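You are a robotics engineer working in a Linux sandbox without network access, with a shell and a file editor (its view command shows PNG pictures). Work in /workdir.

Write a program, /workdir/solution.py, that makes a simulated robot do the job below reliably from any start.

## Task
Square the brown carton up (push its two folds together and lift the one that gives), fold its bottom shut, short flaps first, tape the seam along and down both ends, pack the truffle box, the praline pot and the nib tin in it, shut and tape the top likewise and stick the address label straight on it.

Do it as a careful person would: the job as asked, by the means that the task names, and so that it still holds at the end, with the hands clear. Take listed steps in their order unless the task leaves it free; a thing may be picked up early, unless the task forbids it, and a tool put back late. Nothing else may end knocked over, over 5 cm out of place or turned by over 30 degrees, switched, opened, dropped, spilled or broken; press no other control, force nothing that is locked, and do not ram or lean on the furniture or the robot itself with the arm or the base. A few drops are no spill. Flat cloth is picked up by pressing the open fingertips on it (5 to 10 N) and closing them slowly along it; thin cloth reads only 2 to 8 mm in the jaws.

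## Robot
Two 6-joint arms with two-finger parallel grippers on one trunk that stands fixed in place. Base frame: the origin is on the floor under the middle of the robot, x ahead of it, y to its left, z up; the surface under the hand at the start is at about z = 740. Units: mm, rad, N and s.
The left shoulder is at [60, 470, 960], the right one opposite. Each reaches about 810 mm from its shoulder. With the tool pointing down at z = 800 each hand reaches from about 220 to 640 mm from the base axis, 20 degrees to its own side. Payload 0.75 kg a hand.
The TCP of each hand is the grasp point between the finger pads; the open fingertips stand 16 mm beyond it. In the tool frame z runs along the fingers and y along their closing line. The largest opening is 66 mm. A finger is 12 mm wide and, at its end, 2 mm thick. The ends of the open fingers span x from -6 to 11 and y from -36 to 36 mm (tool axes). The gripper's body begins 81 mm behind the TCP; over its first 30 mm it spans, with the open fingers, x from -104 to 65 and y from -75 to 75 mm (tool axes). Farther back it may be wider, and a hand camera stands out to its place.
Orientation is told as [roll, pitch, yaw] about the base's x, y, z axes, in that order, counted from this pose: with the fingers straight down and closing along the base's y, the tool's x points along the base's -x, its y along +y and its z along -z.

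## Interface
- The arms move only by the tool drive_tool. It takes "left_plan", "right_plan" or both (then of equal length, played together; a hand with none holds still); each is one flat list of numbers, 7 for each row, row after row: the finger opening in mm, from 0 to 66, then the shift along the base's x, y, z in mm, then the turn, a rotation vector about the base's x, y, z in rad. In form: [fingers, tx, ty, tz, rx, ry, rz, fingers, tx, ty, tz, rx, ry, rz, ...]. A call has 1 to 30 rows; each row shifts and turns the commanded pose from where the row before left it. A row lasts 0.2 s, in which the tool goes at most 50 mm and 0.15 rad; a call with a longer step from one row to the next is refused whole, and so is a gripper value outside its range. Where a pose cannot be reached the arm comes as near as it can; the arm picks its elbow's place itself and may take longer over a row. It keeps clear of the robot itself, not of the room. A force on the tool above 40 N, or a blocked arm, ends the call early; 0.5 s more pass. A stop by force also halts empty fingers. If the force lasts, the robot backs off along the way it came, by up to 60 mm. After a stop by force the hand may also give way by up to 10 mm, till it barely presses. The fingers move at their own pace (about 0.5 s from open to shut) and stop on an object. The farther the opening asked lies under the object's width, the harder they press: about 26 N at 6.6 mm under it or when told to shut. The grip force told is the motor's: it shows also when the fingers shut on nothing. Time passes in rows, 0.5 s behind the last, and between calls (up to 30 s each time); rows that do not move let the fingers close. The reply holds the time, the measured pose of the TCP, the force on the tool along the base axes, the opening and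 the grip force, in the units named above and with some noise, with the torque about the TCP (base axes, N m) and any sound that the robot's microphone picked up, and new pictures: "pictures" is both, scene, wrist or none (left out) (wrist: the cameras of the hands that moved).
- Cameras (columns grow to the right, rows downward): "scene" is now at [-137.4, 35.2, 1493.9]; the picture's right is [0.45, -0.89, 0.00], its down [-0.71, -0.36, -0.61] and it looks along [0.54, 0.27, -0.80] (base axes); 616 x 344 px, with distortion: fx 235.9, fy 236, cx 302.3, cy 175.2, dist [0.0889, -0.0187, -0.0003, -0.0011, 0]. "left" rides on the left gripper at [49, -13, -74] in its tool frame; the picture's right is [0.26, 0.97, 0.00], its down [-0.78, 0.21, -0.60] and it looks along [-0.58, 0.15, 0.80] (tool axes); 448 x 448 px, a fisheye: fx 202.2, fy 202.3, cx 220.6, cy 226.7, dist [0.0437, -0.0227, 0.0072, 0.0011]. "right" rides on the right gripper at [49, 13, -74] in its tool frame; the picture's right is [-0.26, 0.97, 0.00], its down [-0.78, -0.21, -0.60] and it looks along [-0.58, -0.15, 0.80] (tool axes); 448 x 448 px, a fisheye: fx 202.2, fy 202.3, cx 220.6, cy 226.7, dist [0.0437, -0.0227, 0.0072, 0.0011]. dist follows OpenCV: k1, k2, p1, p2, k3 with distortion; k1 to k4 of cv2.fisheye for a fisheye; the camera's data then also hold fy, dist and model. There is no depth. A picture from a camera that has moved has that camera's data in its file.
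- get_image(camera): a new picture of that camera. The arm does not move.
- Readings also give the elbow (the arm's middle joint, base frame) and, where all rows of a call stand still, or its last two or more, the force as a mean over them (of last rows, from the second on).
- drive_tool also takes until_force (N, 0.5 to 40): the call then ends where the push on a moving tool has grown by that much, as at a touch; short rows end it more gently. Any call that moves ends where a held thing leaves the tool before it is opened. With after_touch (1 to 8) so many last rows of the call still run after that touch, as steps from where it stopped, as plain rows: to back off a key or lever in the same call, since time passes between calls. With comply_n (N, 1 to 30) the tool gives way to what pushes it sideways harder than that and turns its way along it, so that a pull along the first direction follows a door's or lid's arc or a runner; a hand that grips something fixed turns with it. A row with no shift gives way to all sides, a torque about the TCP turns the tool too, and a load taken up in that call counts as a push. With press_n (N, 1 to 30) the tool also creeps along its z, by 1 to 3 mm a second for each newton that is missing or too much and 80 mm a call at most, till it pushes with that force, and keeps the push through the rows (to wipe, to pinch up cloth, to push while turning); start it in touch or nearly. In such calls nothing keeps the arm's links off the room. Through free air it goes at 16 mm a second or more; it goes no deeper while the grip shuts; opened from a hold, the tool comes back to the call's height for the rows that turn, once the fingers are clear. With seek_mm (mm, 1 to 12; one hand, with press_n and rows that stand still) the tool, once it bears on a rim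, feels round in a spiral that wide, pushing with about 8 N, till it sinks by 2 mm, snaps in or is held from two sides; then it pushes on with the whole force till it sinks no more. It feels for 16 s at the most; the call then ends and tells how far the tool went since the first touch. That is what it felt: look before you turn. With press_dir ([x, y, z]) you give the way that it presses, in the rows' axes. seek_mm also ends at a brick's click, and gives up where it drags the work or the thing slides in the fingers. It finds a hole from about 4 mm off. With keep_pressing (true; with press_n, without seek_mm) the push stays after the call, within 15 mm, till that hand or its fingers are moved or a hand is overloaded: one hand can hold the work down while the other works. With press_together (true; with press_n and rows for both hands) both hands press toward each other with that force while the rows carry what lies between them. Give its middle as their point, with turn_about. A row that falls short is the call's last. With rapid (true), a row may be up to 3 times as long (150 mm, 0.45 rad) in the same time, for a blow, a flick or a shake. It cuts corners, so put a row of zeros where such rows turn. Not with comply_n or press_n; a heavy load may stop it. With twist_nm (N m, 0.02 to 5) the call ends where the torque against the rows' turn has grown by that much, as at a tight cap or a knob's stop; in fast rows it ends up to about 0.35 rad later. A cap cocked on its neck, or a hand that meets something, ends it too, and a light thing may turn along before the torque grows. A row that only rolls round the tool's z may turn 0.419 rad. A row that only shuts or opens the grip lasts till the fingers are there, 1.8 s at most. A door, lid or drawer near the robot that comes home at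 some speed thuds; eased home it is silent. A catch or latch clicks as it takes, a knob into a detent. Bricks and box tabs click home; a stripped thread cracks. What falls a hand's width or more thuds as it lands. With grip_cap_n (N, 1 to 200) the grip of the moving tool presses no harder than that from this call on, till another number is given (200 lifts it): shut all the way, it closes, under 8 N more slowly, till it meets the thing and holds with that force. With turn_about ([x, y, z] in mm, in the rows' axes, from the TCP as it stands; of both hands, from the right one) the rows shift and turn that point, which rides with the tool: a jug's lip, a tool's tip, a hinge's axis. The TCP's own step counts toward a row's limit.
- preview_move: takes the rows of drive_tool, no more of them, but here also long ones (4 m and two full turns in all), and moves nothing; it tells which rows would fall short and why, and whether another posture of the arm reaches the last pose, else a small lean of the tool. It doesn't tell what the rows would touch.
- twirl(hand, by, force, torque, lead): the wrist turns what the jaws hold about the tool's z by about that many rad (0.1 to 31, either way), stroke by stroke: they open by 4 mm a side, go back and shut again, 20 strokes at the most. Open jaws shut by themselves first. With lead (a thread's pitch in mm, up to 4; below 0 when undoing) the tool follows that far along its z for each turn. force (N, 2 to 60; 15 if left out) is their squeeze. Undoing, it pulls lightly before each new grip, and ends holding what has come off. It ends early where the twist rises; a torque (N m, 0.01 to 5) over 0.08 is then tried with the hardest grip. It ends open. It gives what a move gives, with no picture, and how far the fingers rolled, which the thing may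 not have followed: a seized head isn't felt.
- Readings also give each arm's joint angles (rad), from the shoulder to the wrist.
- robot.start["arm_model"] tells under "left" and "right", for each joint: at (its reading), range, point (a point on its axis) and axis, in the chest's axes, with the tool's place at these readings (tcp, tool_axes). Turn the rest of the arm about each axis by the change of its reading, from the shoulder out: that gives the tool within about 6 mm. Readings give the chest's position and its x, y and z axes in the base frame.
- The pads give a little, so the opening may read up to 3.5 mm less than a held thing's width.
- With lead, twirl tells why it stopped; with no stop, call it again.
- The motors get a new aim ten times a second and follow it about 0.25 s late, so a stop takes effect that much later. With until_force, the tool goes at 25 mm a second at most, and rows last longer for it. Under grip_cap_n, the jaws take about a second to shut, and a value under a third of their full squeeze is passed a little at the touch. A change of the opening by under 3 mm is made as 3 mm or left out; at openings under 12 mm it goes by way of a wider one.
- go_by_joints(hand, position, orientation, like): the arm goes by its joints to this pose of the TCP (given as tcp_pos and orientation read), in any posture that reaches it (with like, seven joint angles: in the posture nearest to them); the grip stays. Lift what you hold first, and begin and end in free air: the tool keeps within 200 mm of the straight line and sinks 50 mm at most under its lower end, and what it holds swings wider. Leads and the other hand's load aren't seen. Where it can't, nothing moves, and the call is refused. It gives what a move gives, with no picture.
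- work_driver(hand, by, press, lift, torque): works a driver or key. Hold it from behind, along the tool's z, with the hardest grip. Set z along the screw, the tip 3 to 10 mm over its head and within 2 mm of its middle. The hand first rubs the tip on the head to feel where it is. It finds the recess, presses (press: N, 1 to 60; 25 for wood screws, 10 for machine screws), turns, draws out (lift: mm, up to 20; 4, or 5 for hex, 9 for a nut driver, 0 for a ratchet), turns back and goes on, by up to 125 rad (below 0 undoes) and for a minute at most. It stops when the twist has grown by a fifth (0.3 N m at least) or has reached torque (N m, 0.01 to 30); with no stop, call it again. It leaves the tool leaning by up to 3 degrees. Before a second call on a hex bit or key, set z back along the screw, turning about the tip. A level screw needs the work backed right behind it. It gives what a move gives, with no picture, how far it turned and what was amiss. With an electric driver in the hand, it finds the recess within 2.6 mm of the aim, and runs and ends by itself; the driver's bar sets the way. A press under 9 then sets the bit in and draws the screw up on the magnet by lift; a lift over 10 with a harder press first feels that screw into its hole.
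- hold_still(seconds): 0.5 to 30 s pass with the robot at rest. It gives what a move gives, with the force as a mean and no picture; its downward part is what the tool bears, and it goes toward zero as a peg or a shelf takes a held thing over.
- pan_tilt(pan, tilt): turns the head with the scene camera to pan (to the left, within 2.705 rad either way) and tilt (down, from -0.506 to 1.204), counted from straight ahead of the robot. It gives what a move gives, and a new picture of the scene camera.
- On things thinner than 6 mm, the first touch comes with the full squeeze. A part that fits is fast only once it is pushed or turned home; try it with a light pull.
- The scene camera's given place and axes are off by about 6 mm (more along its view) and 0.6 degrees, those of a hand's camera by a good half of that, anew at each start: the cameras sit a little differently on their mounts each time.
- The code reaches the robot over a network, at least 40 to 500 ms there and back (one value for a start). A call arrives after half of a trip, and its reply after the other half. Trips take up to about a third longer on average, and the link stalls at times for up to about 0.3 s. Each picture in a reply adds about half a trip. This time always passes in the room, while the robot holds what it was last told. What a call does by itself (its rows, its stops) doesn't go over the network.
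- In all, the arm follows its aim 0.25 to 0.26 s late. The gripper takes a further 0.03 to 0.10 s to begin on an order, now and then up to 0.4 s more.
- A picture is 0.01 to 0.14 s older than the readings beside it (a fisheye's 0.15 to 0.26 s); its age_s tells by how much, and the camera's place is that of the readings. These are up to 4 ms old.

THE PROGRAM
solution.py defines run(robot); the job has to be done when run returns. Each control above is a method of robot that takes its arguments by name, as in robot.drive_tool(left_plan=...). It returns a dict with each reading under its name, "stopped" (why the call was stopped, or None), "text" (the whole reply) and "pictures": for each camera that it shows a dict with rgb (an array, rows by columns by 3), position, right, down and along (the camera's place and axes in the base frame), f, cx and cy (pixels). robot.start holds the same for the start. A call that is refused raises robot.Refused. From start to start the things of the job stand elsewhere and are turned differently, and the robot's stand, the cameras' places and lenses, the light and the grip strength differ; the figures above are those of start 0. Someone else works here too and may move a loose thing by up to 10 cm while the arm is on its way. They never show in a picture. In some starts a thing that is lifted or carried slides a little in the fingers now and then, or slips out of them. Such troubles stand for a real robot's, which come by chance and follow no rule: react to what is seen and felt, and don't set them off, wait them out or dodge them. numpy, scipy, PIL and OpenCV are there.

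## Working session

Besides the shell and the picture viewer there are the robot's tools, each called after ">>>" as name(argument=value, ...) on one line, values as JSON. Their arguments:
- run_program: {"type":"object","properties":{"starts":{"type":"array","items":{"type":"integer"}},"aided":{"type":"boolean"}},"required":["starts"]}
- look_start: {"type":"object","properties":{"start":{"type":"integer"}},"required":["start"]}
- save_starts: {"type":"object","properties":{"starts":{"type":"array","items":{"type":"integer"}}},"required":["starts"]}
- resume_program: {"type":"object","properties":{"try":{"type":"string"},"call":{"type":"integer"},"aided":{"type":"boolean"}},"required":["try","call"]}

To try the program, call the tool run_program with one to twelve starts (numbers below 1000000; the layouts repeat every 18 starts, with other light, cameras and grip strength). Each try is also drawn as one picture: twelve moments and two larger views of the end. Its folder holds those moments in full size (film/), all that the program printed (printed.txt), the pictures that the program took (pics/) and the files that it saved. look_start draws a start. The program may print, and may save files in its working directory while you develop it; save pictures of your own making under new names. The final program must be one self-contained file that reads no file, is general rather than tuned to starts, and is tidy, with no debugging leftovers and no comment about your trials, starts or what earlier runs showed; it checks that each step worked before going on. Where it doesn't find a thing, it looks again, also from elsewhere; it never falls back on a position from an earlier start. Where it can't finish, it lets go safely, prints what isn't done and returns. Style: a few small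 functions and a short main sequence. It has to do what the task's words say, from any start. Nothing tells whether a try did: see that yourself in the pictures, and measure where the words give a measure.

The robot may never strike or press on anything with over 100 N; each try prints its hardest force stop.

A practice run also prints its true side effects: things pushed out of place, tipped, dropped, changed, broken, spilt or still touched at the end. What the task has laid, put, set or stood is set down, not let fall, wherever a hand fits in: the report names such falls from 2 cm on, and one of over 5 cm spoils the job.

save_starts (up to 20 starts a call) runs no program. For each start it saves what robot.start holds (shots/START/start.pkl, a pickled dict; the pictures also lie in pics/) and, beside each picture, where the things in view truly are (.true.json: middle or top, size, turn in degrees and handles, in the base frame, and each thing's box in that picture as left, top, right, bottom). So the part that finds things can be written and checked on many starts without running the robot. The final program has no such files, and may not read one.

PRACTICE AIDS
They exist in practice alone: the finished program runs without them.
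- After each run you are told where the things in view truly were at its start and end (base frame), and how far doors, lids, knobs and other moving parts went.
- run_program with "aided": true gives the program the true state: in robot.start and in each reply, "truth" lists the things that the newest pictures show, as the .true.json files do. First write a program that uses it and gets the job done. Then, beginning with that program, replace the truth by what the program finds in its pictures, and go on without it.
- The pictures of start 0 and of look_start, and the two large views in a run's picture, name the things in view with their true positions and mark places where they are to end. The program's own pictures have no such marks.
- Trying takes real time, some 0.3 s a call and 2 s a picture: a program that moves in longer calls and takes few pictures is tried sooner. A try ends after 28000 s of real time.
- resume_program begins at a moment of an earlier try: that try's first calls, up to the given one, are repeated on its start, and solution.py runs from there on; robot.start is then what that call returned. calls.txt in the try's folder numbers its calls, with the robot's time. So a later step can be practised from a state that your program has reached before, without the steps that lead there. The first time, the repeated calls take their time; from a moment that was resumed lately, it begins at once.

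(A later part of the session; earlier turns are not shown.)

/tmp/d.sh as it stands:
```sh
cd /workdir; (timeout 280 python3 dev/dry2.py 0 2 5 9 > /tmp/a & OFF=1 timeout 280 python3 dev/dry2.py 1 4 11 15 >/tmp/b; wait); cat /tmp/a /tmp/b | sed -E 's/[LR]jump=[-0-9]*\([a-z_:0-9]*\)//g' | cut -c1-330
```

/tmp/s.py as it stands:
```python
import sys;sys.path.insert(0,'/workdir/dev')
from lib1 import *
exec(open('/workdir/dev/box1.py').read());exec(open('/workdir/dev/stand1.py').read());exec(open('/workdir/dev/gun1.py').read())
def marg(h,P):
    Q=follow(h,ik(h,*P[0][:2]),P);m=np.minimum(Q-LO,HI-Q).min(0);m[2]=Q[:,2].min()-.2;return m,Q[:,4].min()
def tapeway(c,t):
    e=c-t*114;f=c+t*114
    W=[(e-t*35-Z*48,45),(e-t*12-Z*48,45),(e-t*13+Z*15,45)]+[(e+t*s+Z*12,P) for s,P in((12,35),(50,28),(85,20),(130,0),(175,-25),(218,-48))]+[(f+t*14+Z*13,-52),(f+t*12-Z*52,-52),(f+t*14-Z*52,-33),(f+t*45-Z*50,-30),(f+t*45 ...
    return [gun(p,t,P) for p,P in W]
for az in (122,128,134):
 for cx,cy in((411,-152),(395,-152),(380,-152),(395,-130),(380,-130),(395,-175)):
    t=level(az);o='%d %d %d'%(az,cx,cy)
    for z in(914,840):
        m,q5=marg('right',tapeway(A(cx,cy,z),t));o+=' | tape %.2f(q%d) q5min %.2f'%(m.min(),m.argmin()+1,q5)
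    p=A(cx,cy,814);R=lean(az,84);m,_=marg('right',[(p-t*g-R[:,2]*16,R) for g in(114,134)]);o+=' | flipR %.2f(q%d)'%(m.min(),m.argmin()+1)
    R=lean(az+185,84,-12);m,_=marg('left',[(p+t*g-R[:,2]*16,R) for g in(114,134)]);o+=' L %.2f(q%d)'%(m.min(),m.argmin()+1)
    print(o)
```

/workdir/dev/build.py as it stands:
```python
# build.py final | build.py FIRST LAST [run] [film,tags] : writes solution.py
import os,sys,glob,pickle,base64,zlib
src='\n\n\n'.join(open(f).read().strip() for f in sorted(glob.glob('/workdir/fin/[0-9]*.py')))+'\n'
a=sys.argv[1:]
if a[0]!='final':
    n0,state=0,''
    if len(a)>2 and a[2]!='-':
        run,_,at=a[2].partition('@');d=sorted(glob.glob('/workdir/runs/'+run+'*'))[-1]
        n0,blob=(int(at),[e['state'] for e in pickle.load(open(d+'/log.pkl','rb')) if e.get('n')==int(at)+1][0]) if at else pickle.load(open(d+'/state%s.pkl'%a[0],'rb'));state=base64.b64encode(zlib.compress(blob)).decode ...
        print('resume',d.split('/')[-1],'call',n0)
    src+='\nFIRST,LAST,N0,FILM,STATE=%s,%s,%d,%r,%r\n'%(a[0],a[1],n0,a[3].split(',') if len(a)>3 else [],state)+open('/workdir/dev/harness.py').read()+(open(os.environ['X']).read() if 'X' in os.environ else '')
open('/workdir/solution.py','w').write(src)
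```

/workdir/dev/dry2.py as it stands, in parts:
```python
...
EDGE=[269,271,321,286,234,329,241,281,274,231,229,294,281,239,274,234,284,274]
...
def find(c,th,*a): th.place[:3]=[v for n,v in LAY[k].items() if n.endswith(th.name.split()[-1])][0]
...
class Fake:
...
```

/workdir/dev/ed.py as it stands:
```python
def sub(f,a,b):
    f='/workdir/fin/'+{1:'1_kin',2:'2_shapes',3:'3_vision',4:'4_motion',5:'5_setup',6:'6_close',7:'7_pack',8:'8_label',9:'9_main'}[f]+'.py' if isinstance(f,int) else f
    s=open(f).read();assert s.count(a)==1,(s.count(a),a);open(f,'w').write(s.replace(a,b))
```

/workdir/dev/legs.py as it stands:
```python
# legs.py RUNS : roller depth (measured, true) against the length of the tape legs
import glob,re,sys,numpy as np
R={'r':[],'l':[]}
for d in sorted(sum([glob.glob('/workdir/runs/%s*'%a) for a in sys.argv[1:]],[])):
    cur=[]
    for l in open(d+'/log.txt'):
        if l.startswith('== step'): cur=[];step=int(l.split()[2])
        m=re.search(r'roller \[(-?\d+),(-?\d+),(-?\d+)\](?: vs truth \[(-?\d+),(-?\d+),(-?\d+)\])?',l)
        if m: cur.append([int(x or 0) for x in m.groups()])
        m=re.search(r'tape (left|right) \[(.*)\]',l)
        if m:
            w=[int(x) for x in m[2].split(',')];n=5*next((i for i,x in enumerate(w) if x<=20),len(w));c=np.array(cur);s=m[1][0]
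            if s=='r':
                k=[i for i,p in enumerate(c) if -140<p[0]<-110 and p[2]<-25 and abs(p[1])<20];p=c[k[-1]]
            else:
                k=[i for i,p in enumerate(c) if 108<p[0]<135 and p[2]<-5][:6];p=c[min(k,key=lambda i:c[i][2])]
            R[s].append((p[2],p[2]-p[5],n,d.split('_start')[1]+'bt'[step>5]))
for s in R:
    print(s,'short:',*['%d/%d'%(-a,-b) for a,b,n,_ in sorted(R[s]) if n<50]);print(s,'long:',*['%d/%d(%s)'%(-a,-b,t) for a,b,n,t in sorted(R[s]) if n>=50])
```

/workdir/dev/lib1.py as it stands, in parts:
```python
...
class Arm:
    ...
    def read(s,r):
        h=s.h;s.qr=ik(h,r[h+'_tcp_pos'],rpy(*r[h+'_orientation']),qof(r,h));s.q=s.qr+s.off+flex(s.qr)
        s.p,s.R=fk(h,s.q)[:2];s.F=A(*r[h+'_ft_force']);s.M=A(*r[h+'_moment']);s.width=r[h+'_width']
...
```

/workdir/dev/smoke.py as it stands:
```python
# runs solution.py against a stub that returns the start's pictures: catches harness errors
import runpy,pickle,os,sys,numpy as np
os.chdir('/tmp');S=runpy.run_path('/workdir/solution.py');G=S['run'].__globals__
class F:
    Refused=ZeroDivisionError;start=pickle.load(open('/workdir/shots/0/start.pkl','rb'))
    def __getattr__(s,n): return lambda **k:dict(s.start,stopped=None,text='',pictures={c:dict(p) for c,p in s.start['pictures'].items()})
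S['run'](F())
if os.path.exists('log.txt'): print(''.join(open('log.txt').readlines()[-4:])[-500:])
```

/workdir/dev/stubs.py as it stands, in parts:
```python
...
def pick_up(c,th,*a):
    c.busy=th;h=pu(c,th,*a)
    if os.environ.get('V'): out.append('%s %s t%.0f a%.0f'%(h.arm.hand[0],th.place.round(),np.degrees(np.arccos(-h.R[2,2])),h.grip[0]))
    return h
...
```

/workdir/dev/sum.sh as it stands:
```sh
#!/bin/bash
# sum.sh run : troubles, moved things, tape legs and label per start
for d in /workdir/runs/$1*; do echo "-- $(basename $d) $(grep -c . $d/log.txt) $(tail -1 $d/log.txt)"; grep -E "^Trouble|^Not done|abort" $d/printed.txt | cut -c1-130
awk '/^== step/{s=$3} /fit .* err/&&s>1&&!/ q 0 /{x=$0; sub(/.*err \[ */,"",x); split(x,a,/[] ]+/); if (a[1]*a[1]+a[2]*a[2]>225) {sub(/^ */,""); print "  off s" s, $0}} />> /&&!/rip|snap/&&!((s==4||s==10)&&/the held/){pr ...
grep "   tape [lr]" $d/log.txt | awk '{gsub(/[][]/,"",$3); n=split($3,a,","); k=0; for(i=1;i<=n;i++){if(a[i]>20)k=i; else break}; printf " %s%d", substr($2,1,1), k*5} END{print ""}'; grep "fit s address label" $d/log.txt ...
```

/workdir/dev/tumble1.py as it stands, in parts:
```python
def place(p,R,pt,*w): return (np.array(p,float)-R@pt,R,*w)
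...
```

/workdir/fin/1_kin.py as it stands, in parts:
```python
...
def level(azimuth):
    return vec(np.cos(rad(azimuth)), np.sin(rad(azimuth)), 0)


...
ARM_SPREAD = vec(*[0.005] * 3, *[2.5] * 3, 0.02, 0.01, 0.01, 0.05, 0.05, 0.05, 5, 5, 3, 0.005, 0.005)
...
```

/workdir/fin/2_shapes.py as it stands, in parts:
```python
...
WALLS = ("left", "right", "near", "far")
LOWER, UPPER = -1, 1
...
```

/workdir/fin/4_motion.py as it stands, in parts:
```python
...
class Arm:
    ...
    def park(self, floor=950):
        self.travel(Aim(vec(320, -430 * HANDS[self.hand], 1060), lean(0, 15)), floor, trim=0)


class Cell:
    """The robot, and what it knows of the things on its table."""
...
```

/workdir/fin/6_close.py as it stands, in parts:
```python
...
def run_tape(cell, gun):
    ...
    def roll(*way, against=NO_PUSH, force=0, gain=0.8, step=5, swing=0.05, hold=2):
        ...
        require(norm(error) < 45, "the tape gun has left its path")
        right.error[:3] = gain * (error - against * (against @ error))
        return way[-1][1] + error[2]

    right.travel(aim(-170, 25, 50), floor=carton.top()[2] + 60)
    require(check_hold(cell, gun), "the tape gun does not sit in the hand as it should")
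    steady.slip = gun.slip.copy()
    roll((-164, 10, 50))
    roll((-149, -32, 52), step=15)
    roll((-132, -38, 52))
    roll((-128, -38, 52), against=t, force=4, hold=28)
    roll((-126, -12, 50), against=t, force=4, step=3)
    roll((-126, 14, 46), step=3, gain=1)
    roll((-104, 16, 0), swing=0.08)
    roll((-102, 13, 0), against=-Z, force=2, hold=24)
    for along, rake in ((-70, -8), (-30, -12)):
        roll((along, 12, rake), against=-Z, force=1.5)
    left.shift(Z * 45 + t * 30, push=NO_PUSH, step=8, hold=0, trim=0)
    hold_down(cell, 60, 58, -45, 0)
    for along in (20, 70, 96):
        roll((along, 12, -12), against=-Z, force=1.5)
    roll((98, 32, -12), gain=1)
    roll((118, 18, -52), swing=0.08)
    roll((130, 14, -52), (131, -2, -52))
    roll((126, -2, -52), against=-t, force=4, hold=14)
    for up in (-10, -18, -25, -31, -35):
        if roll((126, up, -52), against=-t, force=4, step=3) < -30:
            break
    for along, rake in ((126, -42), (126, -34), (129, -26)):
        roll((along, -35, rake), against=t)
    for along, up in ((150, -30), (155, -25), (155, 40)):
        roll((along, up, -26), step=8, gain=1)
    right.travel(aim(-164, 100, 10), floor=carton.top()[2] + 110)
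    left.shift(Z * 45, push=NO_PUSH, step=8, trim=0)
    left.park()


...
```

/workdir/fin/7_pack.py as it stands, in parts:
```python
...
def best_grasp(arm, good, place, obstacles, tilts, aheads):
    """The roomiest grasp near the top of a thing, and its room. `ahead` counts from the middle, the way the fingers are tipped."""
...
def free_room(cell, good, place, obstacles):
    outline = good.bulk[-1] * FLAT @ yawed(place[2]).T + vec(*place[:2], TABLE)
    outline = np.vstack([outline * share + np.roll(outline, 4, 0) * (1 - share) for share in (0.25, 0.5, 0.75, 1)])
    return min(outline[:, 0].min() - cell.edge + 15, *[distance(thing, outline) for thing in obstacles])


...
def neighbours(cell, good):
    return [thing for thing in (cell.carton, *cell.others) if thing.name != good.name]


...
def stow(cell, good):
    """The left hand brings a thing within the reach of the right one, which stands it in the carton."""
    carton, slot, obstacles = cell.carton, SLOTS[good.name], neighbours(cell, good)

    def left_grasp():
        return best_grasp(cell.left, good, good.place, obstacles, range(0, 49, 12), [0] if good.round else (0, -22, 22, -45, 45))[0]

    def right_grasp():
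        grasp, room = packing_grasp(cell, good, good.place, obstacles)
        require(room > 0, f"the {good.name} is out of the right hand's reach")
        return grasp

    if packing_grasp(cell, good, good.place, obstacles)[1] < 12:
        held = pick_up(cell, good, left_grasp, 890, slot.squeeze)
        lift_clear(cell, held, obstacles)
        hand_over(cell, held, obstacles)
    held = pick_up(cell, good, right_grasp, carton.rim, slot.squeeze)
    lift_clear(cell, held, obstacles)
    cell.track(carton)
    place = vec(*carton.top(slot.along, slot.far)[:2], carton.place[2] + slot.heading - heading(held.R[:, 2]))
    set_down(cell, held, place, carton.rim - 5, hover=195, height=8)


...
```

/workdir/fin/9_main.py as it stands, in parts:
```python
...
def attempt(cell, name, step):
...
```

```bash
cd /workdir && python3 - <<'E'
exec(open('dev/ed.py').read())
sub(6,'''    roll((-149, -32, 52), step=15)
    roll((-132, -38, 52))
    roll((-128, -38, 52), against=t, force=4, hold=28)
''','''    roll((-149, -37, 52), step=15)
    roll((-132, -43, 52))
    roll((-128, -44, 52), against=t, force=4, hold=28)
''')
sub(6,'''    for up in (-10, -18, -25, -31, -35):
        if roll((126, up, -52), against=-t, force=4, step=3) < -30:
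            break
    for along, rake in ((126, -42), (126, -34), (129, -26)):
        roll((along, -35, rake), against=t)
    for along, up in ((150, -30), (155, -25), (155, 40)):''','''    for up in (-10, -18, -25, -30, -34, -37, -40):
        if roll((126, up, -52), against=-t, force=4, step=3) < -38:
            break
    for along, rake in ((126, -42), (126, -34), (129, -26)):
        roll((along, -41, rake), against=t)
    for along, up in ((150, -35), (155, -25), (155, 40)):''')
E
sh /tmp/d.sh; python3 dev/build.py 0 12 - && python3 dev/smoke.py | tail -2
```

```text
0   Rq5=7(set_down:255)  Lq5=7(fold_short_flaps:28)  skew (5, 90) 
2   Rq5=7(set_down:255)  Lq5=7(fold_short_flaps:28)  skew (5, 90) 
5   Rq5=7(set_down:255)  Lq5=7(fold_short_flaps:28)  skew (-20, 90) 
9  Rlim=8(pick_up:225q4)  Rq5=7(set_down:255)  Lq5=7(fold_short_flaps:28)  skew (30, 90) 
1 Llim=2(square_up:118q2) Lreach=6(square_up:118)   Rq5=6(set_down:255)  Lq5=4(fold_short_flaps:28)  skew (10, 90) 
4   Rq5=-1(set_down:255)  Lq5=4(fold_short_flaps:28)  skew (-45, -90) Lcarton=4(take_label:36) 
11    Lq5=7(fold_short_flaps:28)  skew (10, 90) 
15   Llabel=6(pick_up:225) Rq5=5(set_down:255)  Lq5=7(fold_short_flaps:28)  skew (10, 90) 
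== end call 216 cpu 71
```

>>> run_program(starts=[56,59,63,69], aided=true)

```text
start 56: the program ran to its end; ended at 1593 s after 651 calls; force stops 0; side effects: none; picture: runs/091_start56/film.png
truly, at the start (base frame, mm): truffle box middle [585.0, 83.0, 757.0], turned -62.0 degrees; brown carton inside top [470.0, -113.0, 818.0], turned -89.0 degrees; praline pot middle [472.0, 274.0, 773.0], turned 31.0 degrees; nib tin middle [414.0, 149.0, 776.0], turned 168.0 degrees; address label middle [616.0, 263.0, 815.0], turned -122.0 degrees; brown carton left bottom flap middle [429.0, -79.0, 748.0], turned to 0.0 degrees (shut 90.0, open 0.0); brown carton front bottom flap middle [425.0, -114.0, 742.0], turned to 0.0 degrees (shut 90.0, open 0.0); brown carton left wall middle [511.0, -78.0, 748.0], turned to 2.0 degrees (shut 90.0, open 0.0); brown carton back bottom flap middle [427.0, -264.0, 751.0], turned to 0.0 degrees (shut 90.0, open 0.0); brown carton back wall middle [514.0, -263.0, 751.0], turned to 178.0 degrees (shut 90.0, open 0.0); brown carton left top flap middle [594.0, -76.0, 748.0], turned to 0.0 degrees (shut 90.0, open 0.0); brown carton front top flap middle [598.0, -112.0, 742.0], turned to 0.0 degrees (shut 90.0, open 0.0); brown carton back top flap middle [600.0, -261.0, 751.0], turned to 0.0 degrees (shut 90.0, open 0.0)
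truly, at the end (base frame, mm): brown carton middle [456.0, -115.0, 790.0], turned -54.0 degrees; address label middle [418.0, -137.0, 840.0], turned -144.0 degrees; brown carton right top flap middle [437.0, -223.0, 834.0], turned to 89.9 degrees (shut 90.0, open 0.0); brown carton back top flap middle [365.0, -187.0, 838.0], turned to 90.1 degrees (shut 90.0, open 0.0); brown carton back wall middle [334.0, -209.0, 790.0], turned to 92.1 degrees (shut 90.0, open 0.0); brown carton right wall middle [460.0, -253.0, 790.0], turned to 87.9 degrees (shut 90.0, open 0.0); brown carton front top flap middle [425.0, -138.0, 838.0], turned to 90.2 degrees (shut 90.0, open 0.0); red tape gun middle [559.0, -442.0, 769.0], turned 16.0 degrees; brown carton left top flap middle [353.0, -102.0, 834.0], turned to 89.8 degrees (shut 90.0, open 0.0)
truly, parts that move: brown carton left bottom flap turns from 90 (shut) to 0 (open) degrees: 0 at the start, 0 to 147.4 on the way, 89.7 at the end; brown carton front bottom flap turns from 90 (shut) to 0 (open) degrees: 0 at the start, 0 to 90.3 on the way, 90 at the end; brown carton left wall turns from 90 (shut) to 0 (open) degrees: 2 at the start, 2 to 135 on the way, 87.9 at the end; brown carton back bottom flap turns from 90 (shut) to 0 (open) degrees: 0 at the start, 0 to 90.3 on the way, 90 at the end; brown carton back wall turns from 90 (shut) to 0 (open) degrees: 178 at the start, 45 to 178 on the way, 92.1 at the end; brown carton left top flap turns from 90 (shut) to 0 (open) degrees: 0 at the start, 0 to 99.9 on the way, 89.8 at the end; brown carton front top flap turns from 90 (shut) to 0 (open) degrees: 0 at the start, 0 to 90.3 on the way, 90.2 at the end; brown carton back top flap turns from 90 (shut) to 0 (open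) degrees: 0 at the start, -0.3 to 90.4 on the way, 90.1 at the end

start 59: the program ran to its end; ended at 858 s after 376 calls; force stops 0; side effects: none; picture: runs/091_start59/film.png
truly, at the start (base frame, mm): truffle box middle [505.0, 219.0, 757.0], turned 112.0 degrees; brown carton inside top [465.0, -53.0, 818.0], turned -90.0 degrees; praline pot middle [396.0, 134.0, 773.0], turned 70.0 degrees; nib tin middle [405.0, 275.0, 776.0], turned -57.0 degrees; address label middle [680.0, 173.0, 815.0], turned -54.0 degrees; brown carton back bottom flap middle [422.0, -203.0, 751.0], turned to 0.0 degrees (shut 90.0, open 0.0); brown carton front bottom flap middle [421.0, -54.0, 742.0], turned to 0.0 degrees (shut 90.0, open 0.0); brown carton back wall middle [508.0, -203.0, 751.0], turned to 178.0 degrees (shut 90.0, open 0.0); brown carton left bottom flap middle [425.0, -18.0, 748.0], turned to 0.0 degrees (shut 90.0, open 0.0); brown carton left wall middle [507.0, -18.0, 748.0], turned to 2.0 degrees (shut 90.0, open 0.0); brown carton back top flap middle [594.0, -202.0, 751.0], turned to 0.0 degrees (shut 90.0, open 0.0); brown carton front top flap middle [594.0, -52.0, 742.0], turned to 0.0 degrees (shut 90.0, open 0.0); brown carton left top flap middle [589.0, -17.0, 748.0], turned to 0.0 degrees (shut 90.0, open 0.0); red tape gun middle [621.0, -461.0, 769.0], turned -6.0 degrees
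truly, at the end (base frame, mm): brown carton middle [457.0, -121.0, 790.0], turned -55.0 degrees; truffle box middle [520.0, 14.0, 757.0], turned -149.0 degrees; praline pot middle [396.0, 134.0, 773.0], turned 70.0 degrees; nib tin middle [405.0, 275.0, 776.0], turned -57.0 degrees; address label middle [680.0, 173.0, 815.0], turned -54.0 degrees; brown carton back top flap middle [335.0, -214.0, 876.0], turned to 0.9 degrees (shut 90.0, open 0.0); brown carton right top flap middle [460.0, -259.0, 872.0], turned to 0.0 degrees (shut 90.0, open 0.0); brown carton back wall middle [335.0, -214.0, 790.0], turned to 92.4 degrees (shut 90.0, open 0.0); brown carton right wall middle [460.0, -260.0, 790.0], turned to 87.6 degrees (shut 90.0, open 0.0); brown carton front top flap middle [457.0, -122.0, 876.0], turned to 0.9 degrees (shut 90.0, open 0.0); brown carton right bottom flap middle [437.0, -229.0, 746.0], turned to 89.9 degrees (shut 90.0, open 0.0); brown carton left top flap middle [332.0, -76.0, 872.0], turned to -0.0 degrees (shut 90.0, open 0.0); brown carton front bottom flap middle [426.0, -143.0, 742.0], turned to 90.2 degrees (shut 90.0, open 0.0); red tape gun middle [622.0, -523.0, 769.0], turned 8.0 degrees; brown carton left wall middle [332.0, -76.0, 790.0], turned to 87.6 degrees (shut 90.0, open 0.0)
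truly, parts that move: brown carton back bottom flap turns from 90 (shut) to 0 (open) degrees: 0 at the start, 0 to 90.3 on the way, 90.2 at the end; brown carton front bottom flap turns from 90 (shut) to 0 (open) degrees: 0 at the start, 0 to 90.3 on the way, 90.2 at the end; brown carton back wall turns from 90 (shut) to 0 (open) degrees: 178 at the start, 45 to 178 on the way, 92.4 at the end; brown carton left bottom flap turns from 90 (shut) to 0 (open) degrees: 0 at the start, 0 to 148.4 on the way, 89.9 at the end; brown carton left wall turns from 90 (shut) to 0 (open) degrees: 2 at the start, 2 to 135 on the way, 87.6 at the end; brown carton back top flap turns from 90 (shut) to 0 (open) degrees: 0 at the start, -0.8 to 2.1 on the way, 0.9 at the end; brown carton front top flap turns from 90 (shut) to 0 (open) degrees: 0 at the start, 0 to 4.3 on the way, 0.9 at the end; brown carton left top flap turns from 90 (shut) to 0 (open) degrees: 0 at the start, 0 to 0 on the way, -0 at the end
Trouble with packing the truffle box: the truffle box is out of the right hand's reach.
Trouble with packing the truffle box: the left arm cannot reach its aim.
Trouble with packing the truffle box: the left arm cannot reach its aim.
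Trouble with packing the truffle box: the left arm cannot reach its aim.
Not done: packing the truffle box, packing the praline pot, packing the nib tin, folding the top, taping the top, sticking the label on.

start 63: the program ran to its end; ended at 1340 s after 656 calls; force stops 0; side effects: none; picture: runs/091_start63/film.png
truly, at the start (base frame, mm): brown carton middle [480.0, -68.0, 742.0], turned -82.0 degrees; truffle box middle [342.0, 144.0, 757.0], turned -13.0 degrees; brown carton inside top [438.0, -73.0, 818.0], turned -82.0 degrees; praline pot middle [603.0, 88.0, 773.0], turned 32.0 degrees; nib tin middle [338.0, 292.0, 776.0], turned 52.0 degrees; address label middle [477.0, 260.0, 815.0], turned -86.0 degrees; label feeder middle [503.0, 262.0, 777.0], turned -86.0 degrees; brown carton left bottom flap middle [393.0, -44.0, 748.0], turned to 0.0 degrees (shut 90.0, open 0.0); brown carton front bottom flap middle [394.0, -79.0, 742.0], turned to 0.0 degrees (shut 90.0, open 0.0); brown carton back bottom flap middle [414.0, -228.0, 751.0], turned to 0.0 degrees (shut 90.0, open 0.0); brown carton left wall middle [475.0, -33.0, 748.0], turned to 2.0 degrees (shut 90.0, open 0.0); brown carton left top flap middle [557.0, -22.0, 748.0], turned to 0.0 degrees (shut 90.0, open 0.0); brown carton back wall middle [500.0, -216.0, 751.0], turned to 178.0 degrees (shut 90.0, open 0.0); brown carton front top flap middle [565.0, -56.0, 742.0], turned to 0.0 degrees (shut 90.0, open 0.0)
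truly, at the end (base frame, mm): brown carton middle [465.0, -123.0, 790.0], turned -55.0 degrees; address label middle [430.0, -149.0, 840.0], turned -144.0 degrees; brown carton right top flap middle [445.0, -228.0, 834.0], turned to 89.9 degrees (shut 90.0, open 0.0); brown carton back top flap middle [372.0, -190.0, 838.0], turned to 90.2 degrees (shut 90.0, open 0.0); red tape gun middle [442.0, -518.0, 769.0], turned 0.0 degrees; brown carton back wall middle [340.0, -212.0, 790.0], turned to 90.3 degrees (shut 90.0, open 0.0); brown carton right wall middle [468.0, -259.0, 790.0], turned to 89.7 degrees (shut 90.0, open 0.0); brown carton front top flap middle [434.0, -145.0, 838.0], turned to 90.2 degrees (shut 90.0, open 0.0); label feeder middle [503.0, 262.0, 777.0], turned -86.0 degrees; brown carton left top flap middle [360.0, -107.0, 834.0], turned to 89.9 degrees (shut 90.0, open 0.0)
truly, parts that move: brown carton left bottom flap turns from 90 (shut) to 0 (open) degrees: 0 at the start, 0 to 148.1 on the way, 89.7 at the end; brown carton front bottom flap turns from 90 (shut) to 0 (open) degrees: 0 at the start, 0 to 90.3 on the way, 90 at the end; brown carton back bottom flap turns from 90 (shut) to 0 (open) degrees: 0 at the start, 0 to 90.3 on the way, 90 at the end; brown carton left wall turns from 90 (shut) to 0 (open) degrees: 2 at the start, 2 to 135 on the way, 89.7 at the end; brown carton left top flap turns from 90 (shut) to 0 (open) degrees: 0 at the start, 0 to 99.8 on the way, 89.9 at the end; brown carton back wall turns from 90 (shut) to 0 (open) degrees: 178 at the start, 45 to 178 on the way, 90.3 at the end; brown carton front top flap turns from 90 (shut) to 0 (open) degrees: 0 at the start, 0 to 90.3 on the way, 90.2 at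 the end; brown carton back top flap turns from 90 (shut) to 0 (open) degrees: 0 at the start, -1.5 to 91 on the way, 90.2 at the end

start 69: the program ran to its end; ended at 1263 s after 643 calls; force stops 0; side effects: none; picture: runs/091_start69/film.png
truly, at the start (base frame, mm): truffle box middle [485.0, 156.0, 757.0], turned 97.0 degrees; brown carton inside top [388.0, -105.0, 818.0], turned -90.0 degrees; praline pot middle [336.0, 164.0, 773.0], turned -71.0 degrees; nib tin middle [350.0, 289.0, 776.0], turned 134.0 degrees; address label middle [565.0, 150.0, 815.0], turned -90.0 degrees; brown carton left bottom flap middle [348.0, -70.0, 748.0], turned to 0.0 degrees (shut 90.0, open 0.0); brown carton front bottom flap middle [344.0, -105.0, 742.0], turned to 0.0 degrees (shut 90.0, open 0.0); brown carton left wall middle [430.0, -70.0, 748.0], turned to 2.0 degrees (shut 90.0, open 0.0); brown carton back bottom flap middle [344.0, -255.0, 751.0], turned to 0.0 degrees (shut 90.0, open 0.0); brown carton back wall middle [430.0, -255.0, 751.0], turned to 178.0 degrees (shut 90.0, open 0.0); brown carton left top flap middle [512.0, -70.0, 748.0], turned to 0.0 degrees (shut 90.0, open 0.0); brown carton front top flap middle [516.0, -105.0, 742.0], turned to 0.0 degrees (shut 90.0, open 0.0); brown carton back top flap middle [516.0, -255.0, 751.0], turned to 0.0 degrees (shut 90.0, open 0.0); label feeder middle [591.0, 150.0, 777.0], turned -90.0 degrees
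truly, at the end (base frame, mm): brown carton middle [458.0, -112.0, 790.0], turned -55.0 degrees; address label middle [423.0, -143.0, 840.0], turned -145.0 degrees; brown carton right top flap middle [439.0, -219.0, 834.0], turned to 89.9 degrees (shut 90.0, open 0.0); brown carton back top flap middle [367.0, -182.0, 838.0], turned to 90.2 degrees (shut 90.0, open 0.0); red tape gun middle [456.0, -516.0, 769.0], turned 10.0 degrees; brown carton back wall middle [336.0, -204.0, 790.0], turned to 92.0 degrees (shut 90.0, open 0.0); brown carton right wall middle [461.0, -249.0, 790.0], turned to 88.0 degrees (shut 90.0, open 0.0); brown carton front top flap middle [427.0, -134.0, 838.0], turned to 90.2 degrees (shut 90.0, open 0.0); brown carton left top flap middle [356.0, -97.0, 834.0], turned to 89.9 degrees (shut 90.0, open 0.0)
truly, parts that move: brown carton left bottom flap turns from 90 (shut) to 0 (open) degrees: 0 at the start, 0 to 148.5 on the way, 89.7 at the end; brown carton front bottom flap turns from 90 (shut) to 0 (open) degrees: 0 at the start, 0 to 90.3 on the way, 90 at the end; brown carton left wall turns from 90 (shut) to 0 (open) degrees: 2 at the start, 2 to 135 on the way, 88 at the end; brown carton back bottom flap turns from 90 (shut) to 0 (open) degrees: 0 at the start, 0 to 90.3 on the way, 90 at the end; brown carton back wall turns from 90 (shut) to 0 (open) degrees: 178 at the start, 45 to 178 on the way, 92 at the end; brown carton left top flap turns from 90 (shut) to 0 (open) degrees: 0 at the start, 0 to 99.9 on the way, 89.9 at the end; brown carton front top flap turns from 90 (shut) to 0 (open) degrees: 0 at the start, -0.2 to 90.3 on the way, 90.2 at the end; brown carton back top flap turns from 90 (shut) to 0 (open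) degrees: 0 at the start, -1 to 90.4 on the way, 90.2 at the end
```

```bash
cd /workdir && python3 dev/legs.py 091; bash dev/sum.sh 091 | grep -E "^--| l[0-9]"; awk '/== step 7/,0' runs/091_start59/log.txt | grep -v "^ *\(~\|raise\|require\)" | cut -c1-140 | head -64
```

```text
r short:
r long: 49/50(63t) 48/48(63b) 47/45(56t) 46/45(69b) 46/44(56b) 46/44(69t) 46/42(59b)
l short:
l long: 38/41(59b) 38/41(56t) 37/41(56b) 36/40(69b) 36/39(69t) 35/39(63t) 34/37(63b)
-- 091_start56 650 == end call 651 cpu 33
 l55 r60 l65 r65
-- 091_start59 415 == end call 376 cpu 67
 l60 r55
-- 091_start63 661 == end call 656 cpu 34
 l60 r55 l65 r65
-- 091_start69 648 == end call 643 cpu 35
 l60 r60 l65 r65
== step 7 packing the truffle box call 305 cpu 15
  306 fit s carton [393,-166,126,87] q 97 err [-3.3  1.2  0.7 -0.4] z790
  307 fit s praline pot [394,136,0] q 100 err [-2.   2.5 -0. ] z773
  308 fit s nib tin [404,279,0] q 76 err [-1.1  4.1  0. ] z776
  309 fit s truffle box [504,222,-68] q 100 err [-0.9  2.8  0.2] z757
310 travel<pick_up L[504,222,848] e[-1,1,3] F[-4,2,1] w58.1 
  311 fit l truffle box [502,220,-68] q 100 err [-2.6  0.8 -0. ] z757
312 pick_up<stow L[504,222,815] e[1,2,0] F[2,-1,3] w58.1 
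  313 fit l truffle box [503,220,-68] q 100 err [-2.4  0.7 -0.2] z757
314 pick_up<stow L[501,220,797] e[-1,1,-1] F[0,1,3] w58.1 
315 pick_up<stow L[502,220,768] e[0,1,-2] F[2,-2,2] w58.1 
316 pick_up<stow L[502,221,766] e[-1,1,-4] F[2,-1,2] w43.9 
317 lift_clear<stow L[503,220,858] e[0,0,-2] F[2,0,-5] w43.9 
      held [97] slip [0,3,1,-2,1,-1] vs truth [-3,0,-3] tilt 0
319 travel<set_down L[475,117,878] e[0,-1,1] F[-9,6,-1] w43.9 
320 travel<set_down L[431,40,867] e[1,0,2] F[-4,5,-1] w43.9 
      held [106] slip [0,0,0,0,1,-5] vs truth [-3,0,1] tilt 1
322 set_down<hand_over L[430,40,817] e[0,0,1] F[1,-1,2] w43.9 
323 set_down<hand_over L[428,39,790] e[-2,-1,-3] F[-8,7,2] w43.9 
324 set_down<hand_over L[429,37,780] e[-1,-3,2] F[0,0,3] w43.9 
325 set_down<hand_over L[430,40,772] e[0,0,1] F[0,1,3] w43.9 
326 set_down<hand_over L[429,40,771] e[-1,0,0] F[1,-2,1] w57.8 
327 set_down<hand_over L[431,40,863] e[1,0,-3] F[2,-2,-5] w57.8 
328 travel<park L[321,431,1071] e[1,1,11] F[5,-2,3] w57.8 
  329 fit s truffle box [432,41,31] q 100 err [-0.   1.7  0.5] z757
330 travel<pick_up R[460,57,856] e[4,2,11] F[-1,-1,2] w57.8 
  331 fit r truffle box [428,40,30] q 100 err [-3.8  0.6  0.1] z757
332 pick_up<stow R[453,53,815] e[1,0,0] F[1,2,3] w57.8 
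  333 fit r truffle box [428,40,30] q 0 err [-91.8  25.6  -0.9] z757
  333 fit r truffle box [510,18,30] q 102 err [-10.    3.9  -0.8] z757
    held = choose()
  File "solution.py", line 1432, in right_grasp
  File "solution.py", line 25, in require
<run_path>.Trouble: the truffle box is out of the right hand's reach

334 manages<stand_back R[453,54,814] e[0,0,-1] F[3,3,0] w65.8 
335 travel<park R[320,-432,1067] e[0,-2,7] F[4,2,2] w65.8 
336 manages<stand_back L[320,433,1072] e[0,2,2] F[3,-1,0] w66.0 
337 travel<park L[322,431,1056] e[2,1,-4] F[0,0,2] w66.0 
  338 fit s carton [393,-166,125,87] q 96 err [-3.   1.3  0.4 -1. ] z790
  338 fit s carton [393,-166,125,87] q 96 err [-3.   1.3  0.4 -0.9] z790
  338 fit s carton [392,-166,125,87] q 73 err [-3.7  2.   0.4 -0.5] z790
  338 fit s carton [392,-166,125,87] q 74 err [-3.5  1.7  0.5 -0.8] z790
  338 fit s carton [393,-166,125,87] q 52 err [-2.7  1.7  0.3 -0.9] z790
  338 fit s carton [393,-166,125,87] q 49 err [-2.7  1.7  0.2 -0.8] z790
== step 7 packing the truffle box call 338 cpu 32
  339 fit s carton [393,-166,125,87] q 96 err [-3.   1.3  0.5 -0.9] z790
340 travel<is_packed R[404,-183,1004] e[0,-1,-1] F[-4,-4,-1] w65.8 
342 travel<park R[318,-429,1067] e[-2,1,7] F[6,0,0] w65.8 
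  343 fit s praline pot [394,137,0] q 100 err [-2.4  2.6 -0. ] z773
  344 fit s nib tin [405,278,0] q 88 err [0.4 3.3 0. ] z776
  345 fit s truffle box [521,16,31] q 100 err [0.7 2.3 0.1] z757
  345 fit s truffle box [0,0,0] q 0 err [-520.  -14.  -31.] z757
  345 fit s truffle box [482,-2,130] q 41 err [-38.  -16.2 -81.1] z757
  346 fit s truffle box [521,16,31] q 100 err [0.7 2.3 0.1] z757
  File "solution.py", line 713, in play
  File "solution.py", line 25, in require
<run_path>.Trouble: the left arm cannot reach its aim

347 manages<stand_back R[318,-431,1068] e[-1,-2,2] F[4,0,4] w65.8 
348 travel<park R[319,-431,1056] e[-1,-1,-4] F[0,1,3] w65.8 
349 manages<stand_back L[322,431,1053] e[0,1,0] F[-2,2,-3] w66.0 
350 travel<park L[319,430,1065] e[-1,0,5] F[1,0,-4] w66.0 
  351 fit s carton [393,-166,125,87] q 97 err [-3.1  1.4  0.5 -0.9] z790
```

```bash
cd /workdir && python3 - <<'E'
exec(open('dev/ed.py').read())
sub(6,'''    roll((-149, -37, 52), step=15)
    roll((-132, -43, 52))
    roll((-128, -44, 52), against=t, force=4, hold=28)
''','''    roll((-149, -37, 52), step=15)
    roll((-132, -43, 52))
    roll((-128, -43, 52), against=t, force=4, hold=28)
''')
sub(7,'''    """The left hand brings a thing within the reach of the right one, which stands it in the carton."""''','''    """The right hand stands a thing in the carton. If need be, either hand first moves it to where that one can take it."""''')
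sub(7,'''    def left_grasp():
        return best_grasp(cell.left, good, good.place, obstacles, range(0, 49, 12), [0] if good.round else (0, -22, 22, -45, 45))[0]
''','''    def any_grasp(arm):
        return best_grasp(arm, good, good.place, obstacles, range(0, 49, 12), [0] if good.round else (0, -22, 22, -45, 45))
''')
sub(7,'''        held = pick_up(cell, good, left_grasp, 890, slot.squeeze)
''','''        mover = max(cell.arms, key=lambda arm: min(4, any_grasp(arm)[1]))
        held = pick_up(cell, good, lambda: any_grasp(mover)[0], carton.rim, slot.squeeze)
''')
E
cat dev/goods.py | head -40; cat dev/redo.py | head -30
```

```text
# offline test of the goods' fits: python3 dev/goods.py  (collects /tmp/goods.pkl once)
exec(open('dev/v.py').read())
def collect():
    D=[]
    for d in sorted(glob.glob('runs/07[6-9]_*')+glob.glob('runs/08[1-9]_*')):
        run=os.path.basename(d);L=load(run);step=0;grasp={}
        for e in L:
            if 'step' in e: step=e['step'];continue
            if step not in(7,8,9): continue
            if e['call']=='drive_tool' and 'pick_up' in e['tag']: last=e
            if e['call']!='get_image': continue
            D.append((run,step,{k:v for k,v in e.items() if k!='text'},{k:v for k,v in last.items() if k not in('pictures','truth','text')} if 'check_hold' in e['tag'] else None))
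    pickle.dump(D,open('/tmp/goods.pkl','wb'))
if not os.path.exists('/tmp/goods.pkl'): collect()
D=pickle.load(open('/tmp/goods.pkl','rb'))
NAMES={7:'truffle box',8:'praline pot',9:'nib tin'}
def cases(step,kind):
    for run,s,e,last in D:
        t={t['name']:t for t in e.get('truth') or []}.get(NAMES[step]);cam=next(iter(e['pictures']))
        k='held' if last else 'scene' if cam=='scene' else 'wrist'
        if s==step and t and k==kind and (k=='held' or t['tilt']<2 and t['foot_top_z'][0]<741.5):
            c,v=cellat(e);g=[g for g in c.goods if g.name==NAMES[step]][0];yield run,e,c,v,g,t,last
def heldof(c,v,g,last):
    a=c.arms[v.name=='right'];p,R=true_pose(a.hand,joint_reading(last,a.hand),a.calibration);Y0=yawed(g.place[2])
    h=Held(a,g,(p-vec(*g.place[:2],TABLE))@Y0,Y0.T@R,60);h.grip-=h.R[:,1]*(h.grip@h.R[:,1]);return h
# redo.py run step : dry-runs one step from a saved state (with that start's calibration), prints the tightest margins
import sys;RUN,STEP=sys.argv[1].split(','),int(sys.argv[2]);sys.argv[1:]=[]
exec(open('/workdir/dev/dry2.py').read().split('for k in [int(x)')[0])
for run in RUN:
  for dp in eval(os.environ.get('DP','[(0,0,0)]')):
    f=Fake();f.start=dict(START);c=Cell(f);N=[0,0];W={};out=[]
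    d=pickle.loads(pickle.load(open(glob.glob('/workdir/runs/'+run)[0]+'/state%d.pkl'%STEP,'rb'))[1]);T={t.name:t for t in(c.carton,*c.others)};c.calibrations=d['cal'];c.__dict__.update(d['cell'])
    for n,v in zip(d['names'],d['things']): T[n].__dict__.update(v)
    c.goods=[g for g in c.goods if g.name in d['names']]
    for a,v in zip(c.arms,d['arms']): a.__dict__.update(v);setq(c,a,a.aim)
    c.carton.place[:3]+=dp;p0=c.carton.place[:3].round();step=STEPS[STEP][1]
    try: step(c)
    except Exception: out.append(traceback.format_exc()[-300:])
    print(run[4:],p0,*out,*['%s=%.0f(%s)'%(n,v,t) for n,(v,t) in W.items() if v<float(os.environ.get('M',8)) and 'jump' not in n])
```

```bash
cd /workdir && cut -c1-170 dev/stubs.py
```

```text
WIDTH.update(pick_up=22)
def hp(cell,held,obstacles,f=handover_place):
    p=f(cell,held,obstacles);out.append('H%s r%.0f'%(p.astype(int),packing_grasp(cell,held.thing,p,obstacles)[1]));return p
if os.environ.get('H'): handover_place=hp
def check_hold(cell,held): return True
def is_taped(*a): return True
class NoView:
    def shows(s,c,p): return np.ones(1)*(c!='white')
Cell.look=lambda c,*a:NoView()
def fit(*a): return 1
WIDTH.update(set_down=22)
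pu=pick_up
def pick_up(c,th,*a):
    c.busy=th;h=pu(c,th,*a)
    if os.environ.get('V'): out.append('%s %s t%.0f a%.0f'%(h.arm.hand[0],th.place.round(),np.degrees(np.arccos(-h.R[2,2])),h.grip[0]))
    return h
tl=take_label
def take_label(c):
    s=tl(c);out.append('skew %s'%(tuple(s),));return s
```

```bash
cd /workdir && cat > dev/shove.py <<'E'
# shove.py SEED N : packing with a random shove of the good during one of its pick-ups (ideal robot)
import sys;SEED,NN=map(int,sys.argv[1:3]);sys.argv[1:]=[]
exec(open('/workdir/dev/dry2.py').read().split('for k in [int(x)')[0])
rng=np.random.default_rng(SEED);step=pack_next;bad=0
def track(c,th,camera='scene',flaps=()):
    if camera!='scene' and th is c.goods[0]:
        S[0]-=1
        if S[0]==0:
            for _ in range(200):
                p=th.place+level(rng.uniform(0,360))*rng.uniform(60,100)
                if free_room(c,th,p,neighbours(c,th))>20: th.place[:]=p;out.append(str(p.round()));return 80
    return 0
Cell.track=track;recover=take_stock=lambda *a:0
def is_packed(c,g): return sys._getframe(1).f_lineno>sys._getframe(1).f_code.co_firstlineno+6
def print0(*a): out.append(a[0][27:])
P=print;print=print0
for n in range(NN):
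    k=rng.integers(18);f=Fake();f.start=dict(START);c=Cell(f);out=[];N=[0,0];W={};c.edge=EDGE[k]+5
    for a in c.arms: a.calibration[6:12]=rng.normal(size=6)*ARM_SPREAD[6:12];a.park()
    for th in c.others: c.find(th)
    c.carton.place[:]=392,-166,125,90;c.carton.standing=True;c.gun.place[1]-=60
    for w in WALLS: c.carton.flaps[w,LOWER][0]=90
    g=rng.choice([0,0,1,2]);del c.goods[:g];S=[rng.choice([1,3])];W={}
    ok=attempt(c,'',pack_next);low=['%s=%.0f(%s)'%(n,v,t) for n,(v,t) in W.items() if v<-1 and 'jump' not in n and 'q5' not in n]
    if not ok or low: P(k,g,'OK' if ok else 'FAIL',*out,*low)
P('done')
E
(timeout 550 python3 dev/shove.py 1 60 > /tmp/a 2>&1 & timeout 550 python3 dev/shove.py 2 60 > /tmp/b 2>&1; wait); cat /tmp/a /tmp/b | cut -c1-230 | tail -40
```

```text
done
done
```

```bash
cd /workdir && sed 's/if not ok or low:/if len(out)>1 or n<3:/' dev/shove.py > /tmp/s.py && timeout 500 python3 /tmp/s.py 3 30 | cut -c1-150; python3 dev/build.py 7 7 091_start59@338 2>&1 | tail -1; X=dev/x_retry.py python3 dev/build.py 7 7 091_start59@338; cat dev/x_retry.py
```

```text
14 0 OK [333. 142. 270.] box is out of the right hand's reach.
10 1 OK [285. 152.   0.]
2 0 OK
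4 0 OK [375. 122.  60.] box is out of the right hand's reach.
5 0 OK [506.  61.  30.] box is out of the right hand's reach.
10 0 OK [301. 125. 225.] box is out of the right hand's reach.
6 0 OK [384.  23.   0.] box is out of the right hand's reach.
6 0 OK [311. 104. 300.] box is out of the right hand's reach.
13 0 OK [360. 128. 255.] box is out of the right hand's reach.
10 0 OK [314. 139. 225.] box is out of the right hand's reach.
6 0 OK [374.  17. 180.] box is out of the right hand's reach.
2 2 OK [394. 153.   0.] is out of the right hand's reach.
done
resume 091_start59 call 338
resume 091_start59 call 338
def first(cell,f=STEPS[0][1]):
    require(cell.retrying,'test');f(cell)
STEPS[0]=(STEPS[0][0],first)
```

```bash
cd /workdir; python3 dev/build.py 7 7 091_start59@338 && python3 dev/smoke.py | tail -1
```

```text
resume 091_start59 call 338
```

>>> resume_program(try="091_start59", call=338, aided=true)

```text
start 59: the program ran to its end; ended at 856 s after 46 calls; force stops 0; side effects: none; picture: runs/092_start59/film.png
truly, at the start (base frame, mm): truffle box middle [505.0, 219.0, 757.0], turned 112.0 degrees; brown carton inside top [465.0, -53.0, 818.0], turned -90.0 degrees; praline pot middle [396.0, 134.0, 773.0], turned 70.0 degrees; nib tin middle [405.0, 275.0, 776.0], turned -57.0 degrees; address label middle [680.0, 173.0, 815.0], turned -54.0 degrees; brown carton back bottom flap middle [422.0, -203.0, 751.0], turned to 0.0 degrees (shut 90.0, open 0.0); brown carton front bottom flap middle [421.0, -54.0, 742.0], turned to 0.0 degrees (shut 90.0, open 0.0); brown carton back wall middle [508.0, -203.0, 751.0], turned to 178.0 degrees (shut 90.0, open 0.0); brown carton left bottom flap middle [425.0, -18.0, 748.0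], turned to 0.0 degrees (shut 90.0, open 0.0); brown carton left wall middle [507.0, -18.0, 748.0], turned to 2.0 degrees (shut 90.0, open 0.0); brown carton back top flap middle [594.0, -202.0, 751.0], turned to 0.0 degrees (shut 90.0, open 0.0); brown carton front top flap middle [594.0, -52.0, 742.0], turned to 0.0 degrees (shut 90.0, open 0.0); brown carton left top flap middle [589.0, -17.0, 748.0], turned to 0.0 degrees (shut 90.0, open 0.0); red tape gun middle [621.0, -461.0, 769.0], turned -6.0 degrees
truly, at the end (base frame, mm): brown carton middle [457.0, -121.0, 790.0], turned -55.0 degrees; truffle box middle [407.0, -182.0, 763.0], turned -145.0 degrees; brown carton inside top [394.0, -165.0, 748.0], turned -55.0 degrees; praline pot middle [396.0, 134.0, 773.0], turned 70.0 degrees; nib tin middle [405.0, 275.0, 776.0], turned -57.0 degrees; address label middle [680.0, 173.0, 815.0], turned -54.0 degrees; brown carton back top flap middle [335.0, -214.0, 876.0], turned to 0.9 degrees (shut 90.0, open 0.0); brown carton right top flap middle [460.0, -259.0, 872.0], turned to 0.0 degrees (shut 90.0, open 0.0); brown carton back wall middle [335.0, -214.0, 790.0], turned to 92.4 degrees (shut 90.0, open 0.0); brown carton right wall middle [460.0, -260.0, 790.0], turned to 87.6 degrees (shut 90.0, open 0.0); brown carton front top flap middle [457.0, -122.0, 876.0], turned to 0.8 degrees (shut 90.0, open 0.0); brown carton right bottom flap middle [437.0, -229.0, 746.0], turned to 89.9 degrees (shut 90.0, open 0.0); brown carton back bottom flap middle [366.0, -192.0, 742.0], turned to 90.2 degrees (shut 90.0, open 0.0); brown carton left top flap middle [332.0, -76.0, 872.0], turned to -0.0 degrees (shut 90.0, open 0.0); brown carton front bottom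 flap middle [426.0, -143.0, 742.0], turned to 90.2 degrees (shut 90.0, open 0.0); red tape gun middle [622.0, -523.0, 769.0], turned 8.0 degrees
truly, parts that move: brown carton back bottom flap turns from 90 (shut) to 0 (open) degrees: 0 at the start, 0 to 90.3 on the way, 90.2 at the end; brown carton front bottom flap turns from 90 (shut) to 0 (open) degrees: 0 at the start, 0 to 90.3 on the way, 90.2 at the end; brown carton back wall turns from 90 (shut) to 0 (open) degrees: 178 at the start, 45 to 178 on the way, 92.4 at the end; brown carton left bottom flap turns from 90 (shut) to 0 (open) degrees: 0 at the start, 0 to 148.4 on the way, 89.9 at the end; brown carton left wall turns from 90 (shut) to 0 (open) degrees: 2 at the start, 2 to 135 on the way, 87.6 at the end; brown carton back top flap turns from 90 (shut) to 0 (open) degrees: 0 at the start, -0.8 to 2.1 on the way, 0.9 at the end; brown carton front top flap turns from 90 (shut) to 0 (open) degrees: 0 at the start, -0.8 to 4.3 on the way, 0.8 at the end; brown carton left top flap turns from 90 (shut) to 0 (open) degrees: 0 at the start, 0 to 0 on the way, -0 at the end
```

```bash
cd /workdir; python3 dev/build.py final && python3 -m pyflakes solution.py 2>/dev/null; python3 -c "
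import ast,re
s=open('solution.py').read();t=ast.parse(s)
names=[n.name for n in ast.walk(t) if isinstance(n,(ast.FunctionDef,ast.ClassDef))]+[x.id for n in t.body if isinstance(n,ast.Assign) for g in n.targets for x in ast.walk(g) if isinstance(x,ast.Name)]
print([n for n in names if len(re.findall(r'\b'+n+r'\b',s))<2], len(s.splitlines()), max(map(len,s.splitlines())))
print(re.findall(r'.*(?:open\(|import ).*',s))"; cat dev/smoke.py | head -30 | cut -c1-160; python3 dev/smoke.py | tail -3; ls runs/091_start69/pics | tail -5; head -3 runs/091_start69/calls.txt
```

```text
[] 1618 132
['from collections import namedtuple', 'from contextlib import suppress', 'from copy import copy, deepcopy', 'from functools import cache', 'import cv2', 'import numpy as np', 'from scipy.ndimage import map_coordinates', 'from scipy.spatial.transform import Rotation']
# runs solution.py against a stub that returns the start's pictures: catches harness errors
import runpy,pickle,os,sys,numpy as np
os.chdir('/tmp');S=runpy.run_path('/workdir/solution.py');G=S['run'].__globals__
class F:
    Refused=ZeroDivisionError;start=pickle.load(open('/workdir/shots/0/start.pkl','rb'))
    def __getattr__(s,n): return lambda **k:dict(s.start,stopped=None,text='',pictures={c:dict(p) for c,p in s.start['pictures'].items()})
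S['run'](F())
if os.path.exists('log.txt'): print(''.join(open('log.txt').readlines()[-4:])[-500:])
453 travel<park L[296,189,1092] e[-24,-241,32] F[1,0,0] w66.0 
== end call 453 cpu 60

661_scene.png
685_scene.json
685_scene.png
686_scene.json
686_scene.png
1 1.2 s pan_tilt
2 4.1 s drive_tool
3 7.7 s drive_tool
```

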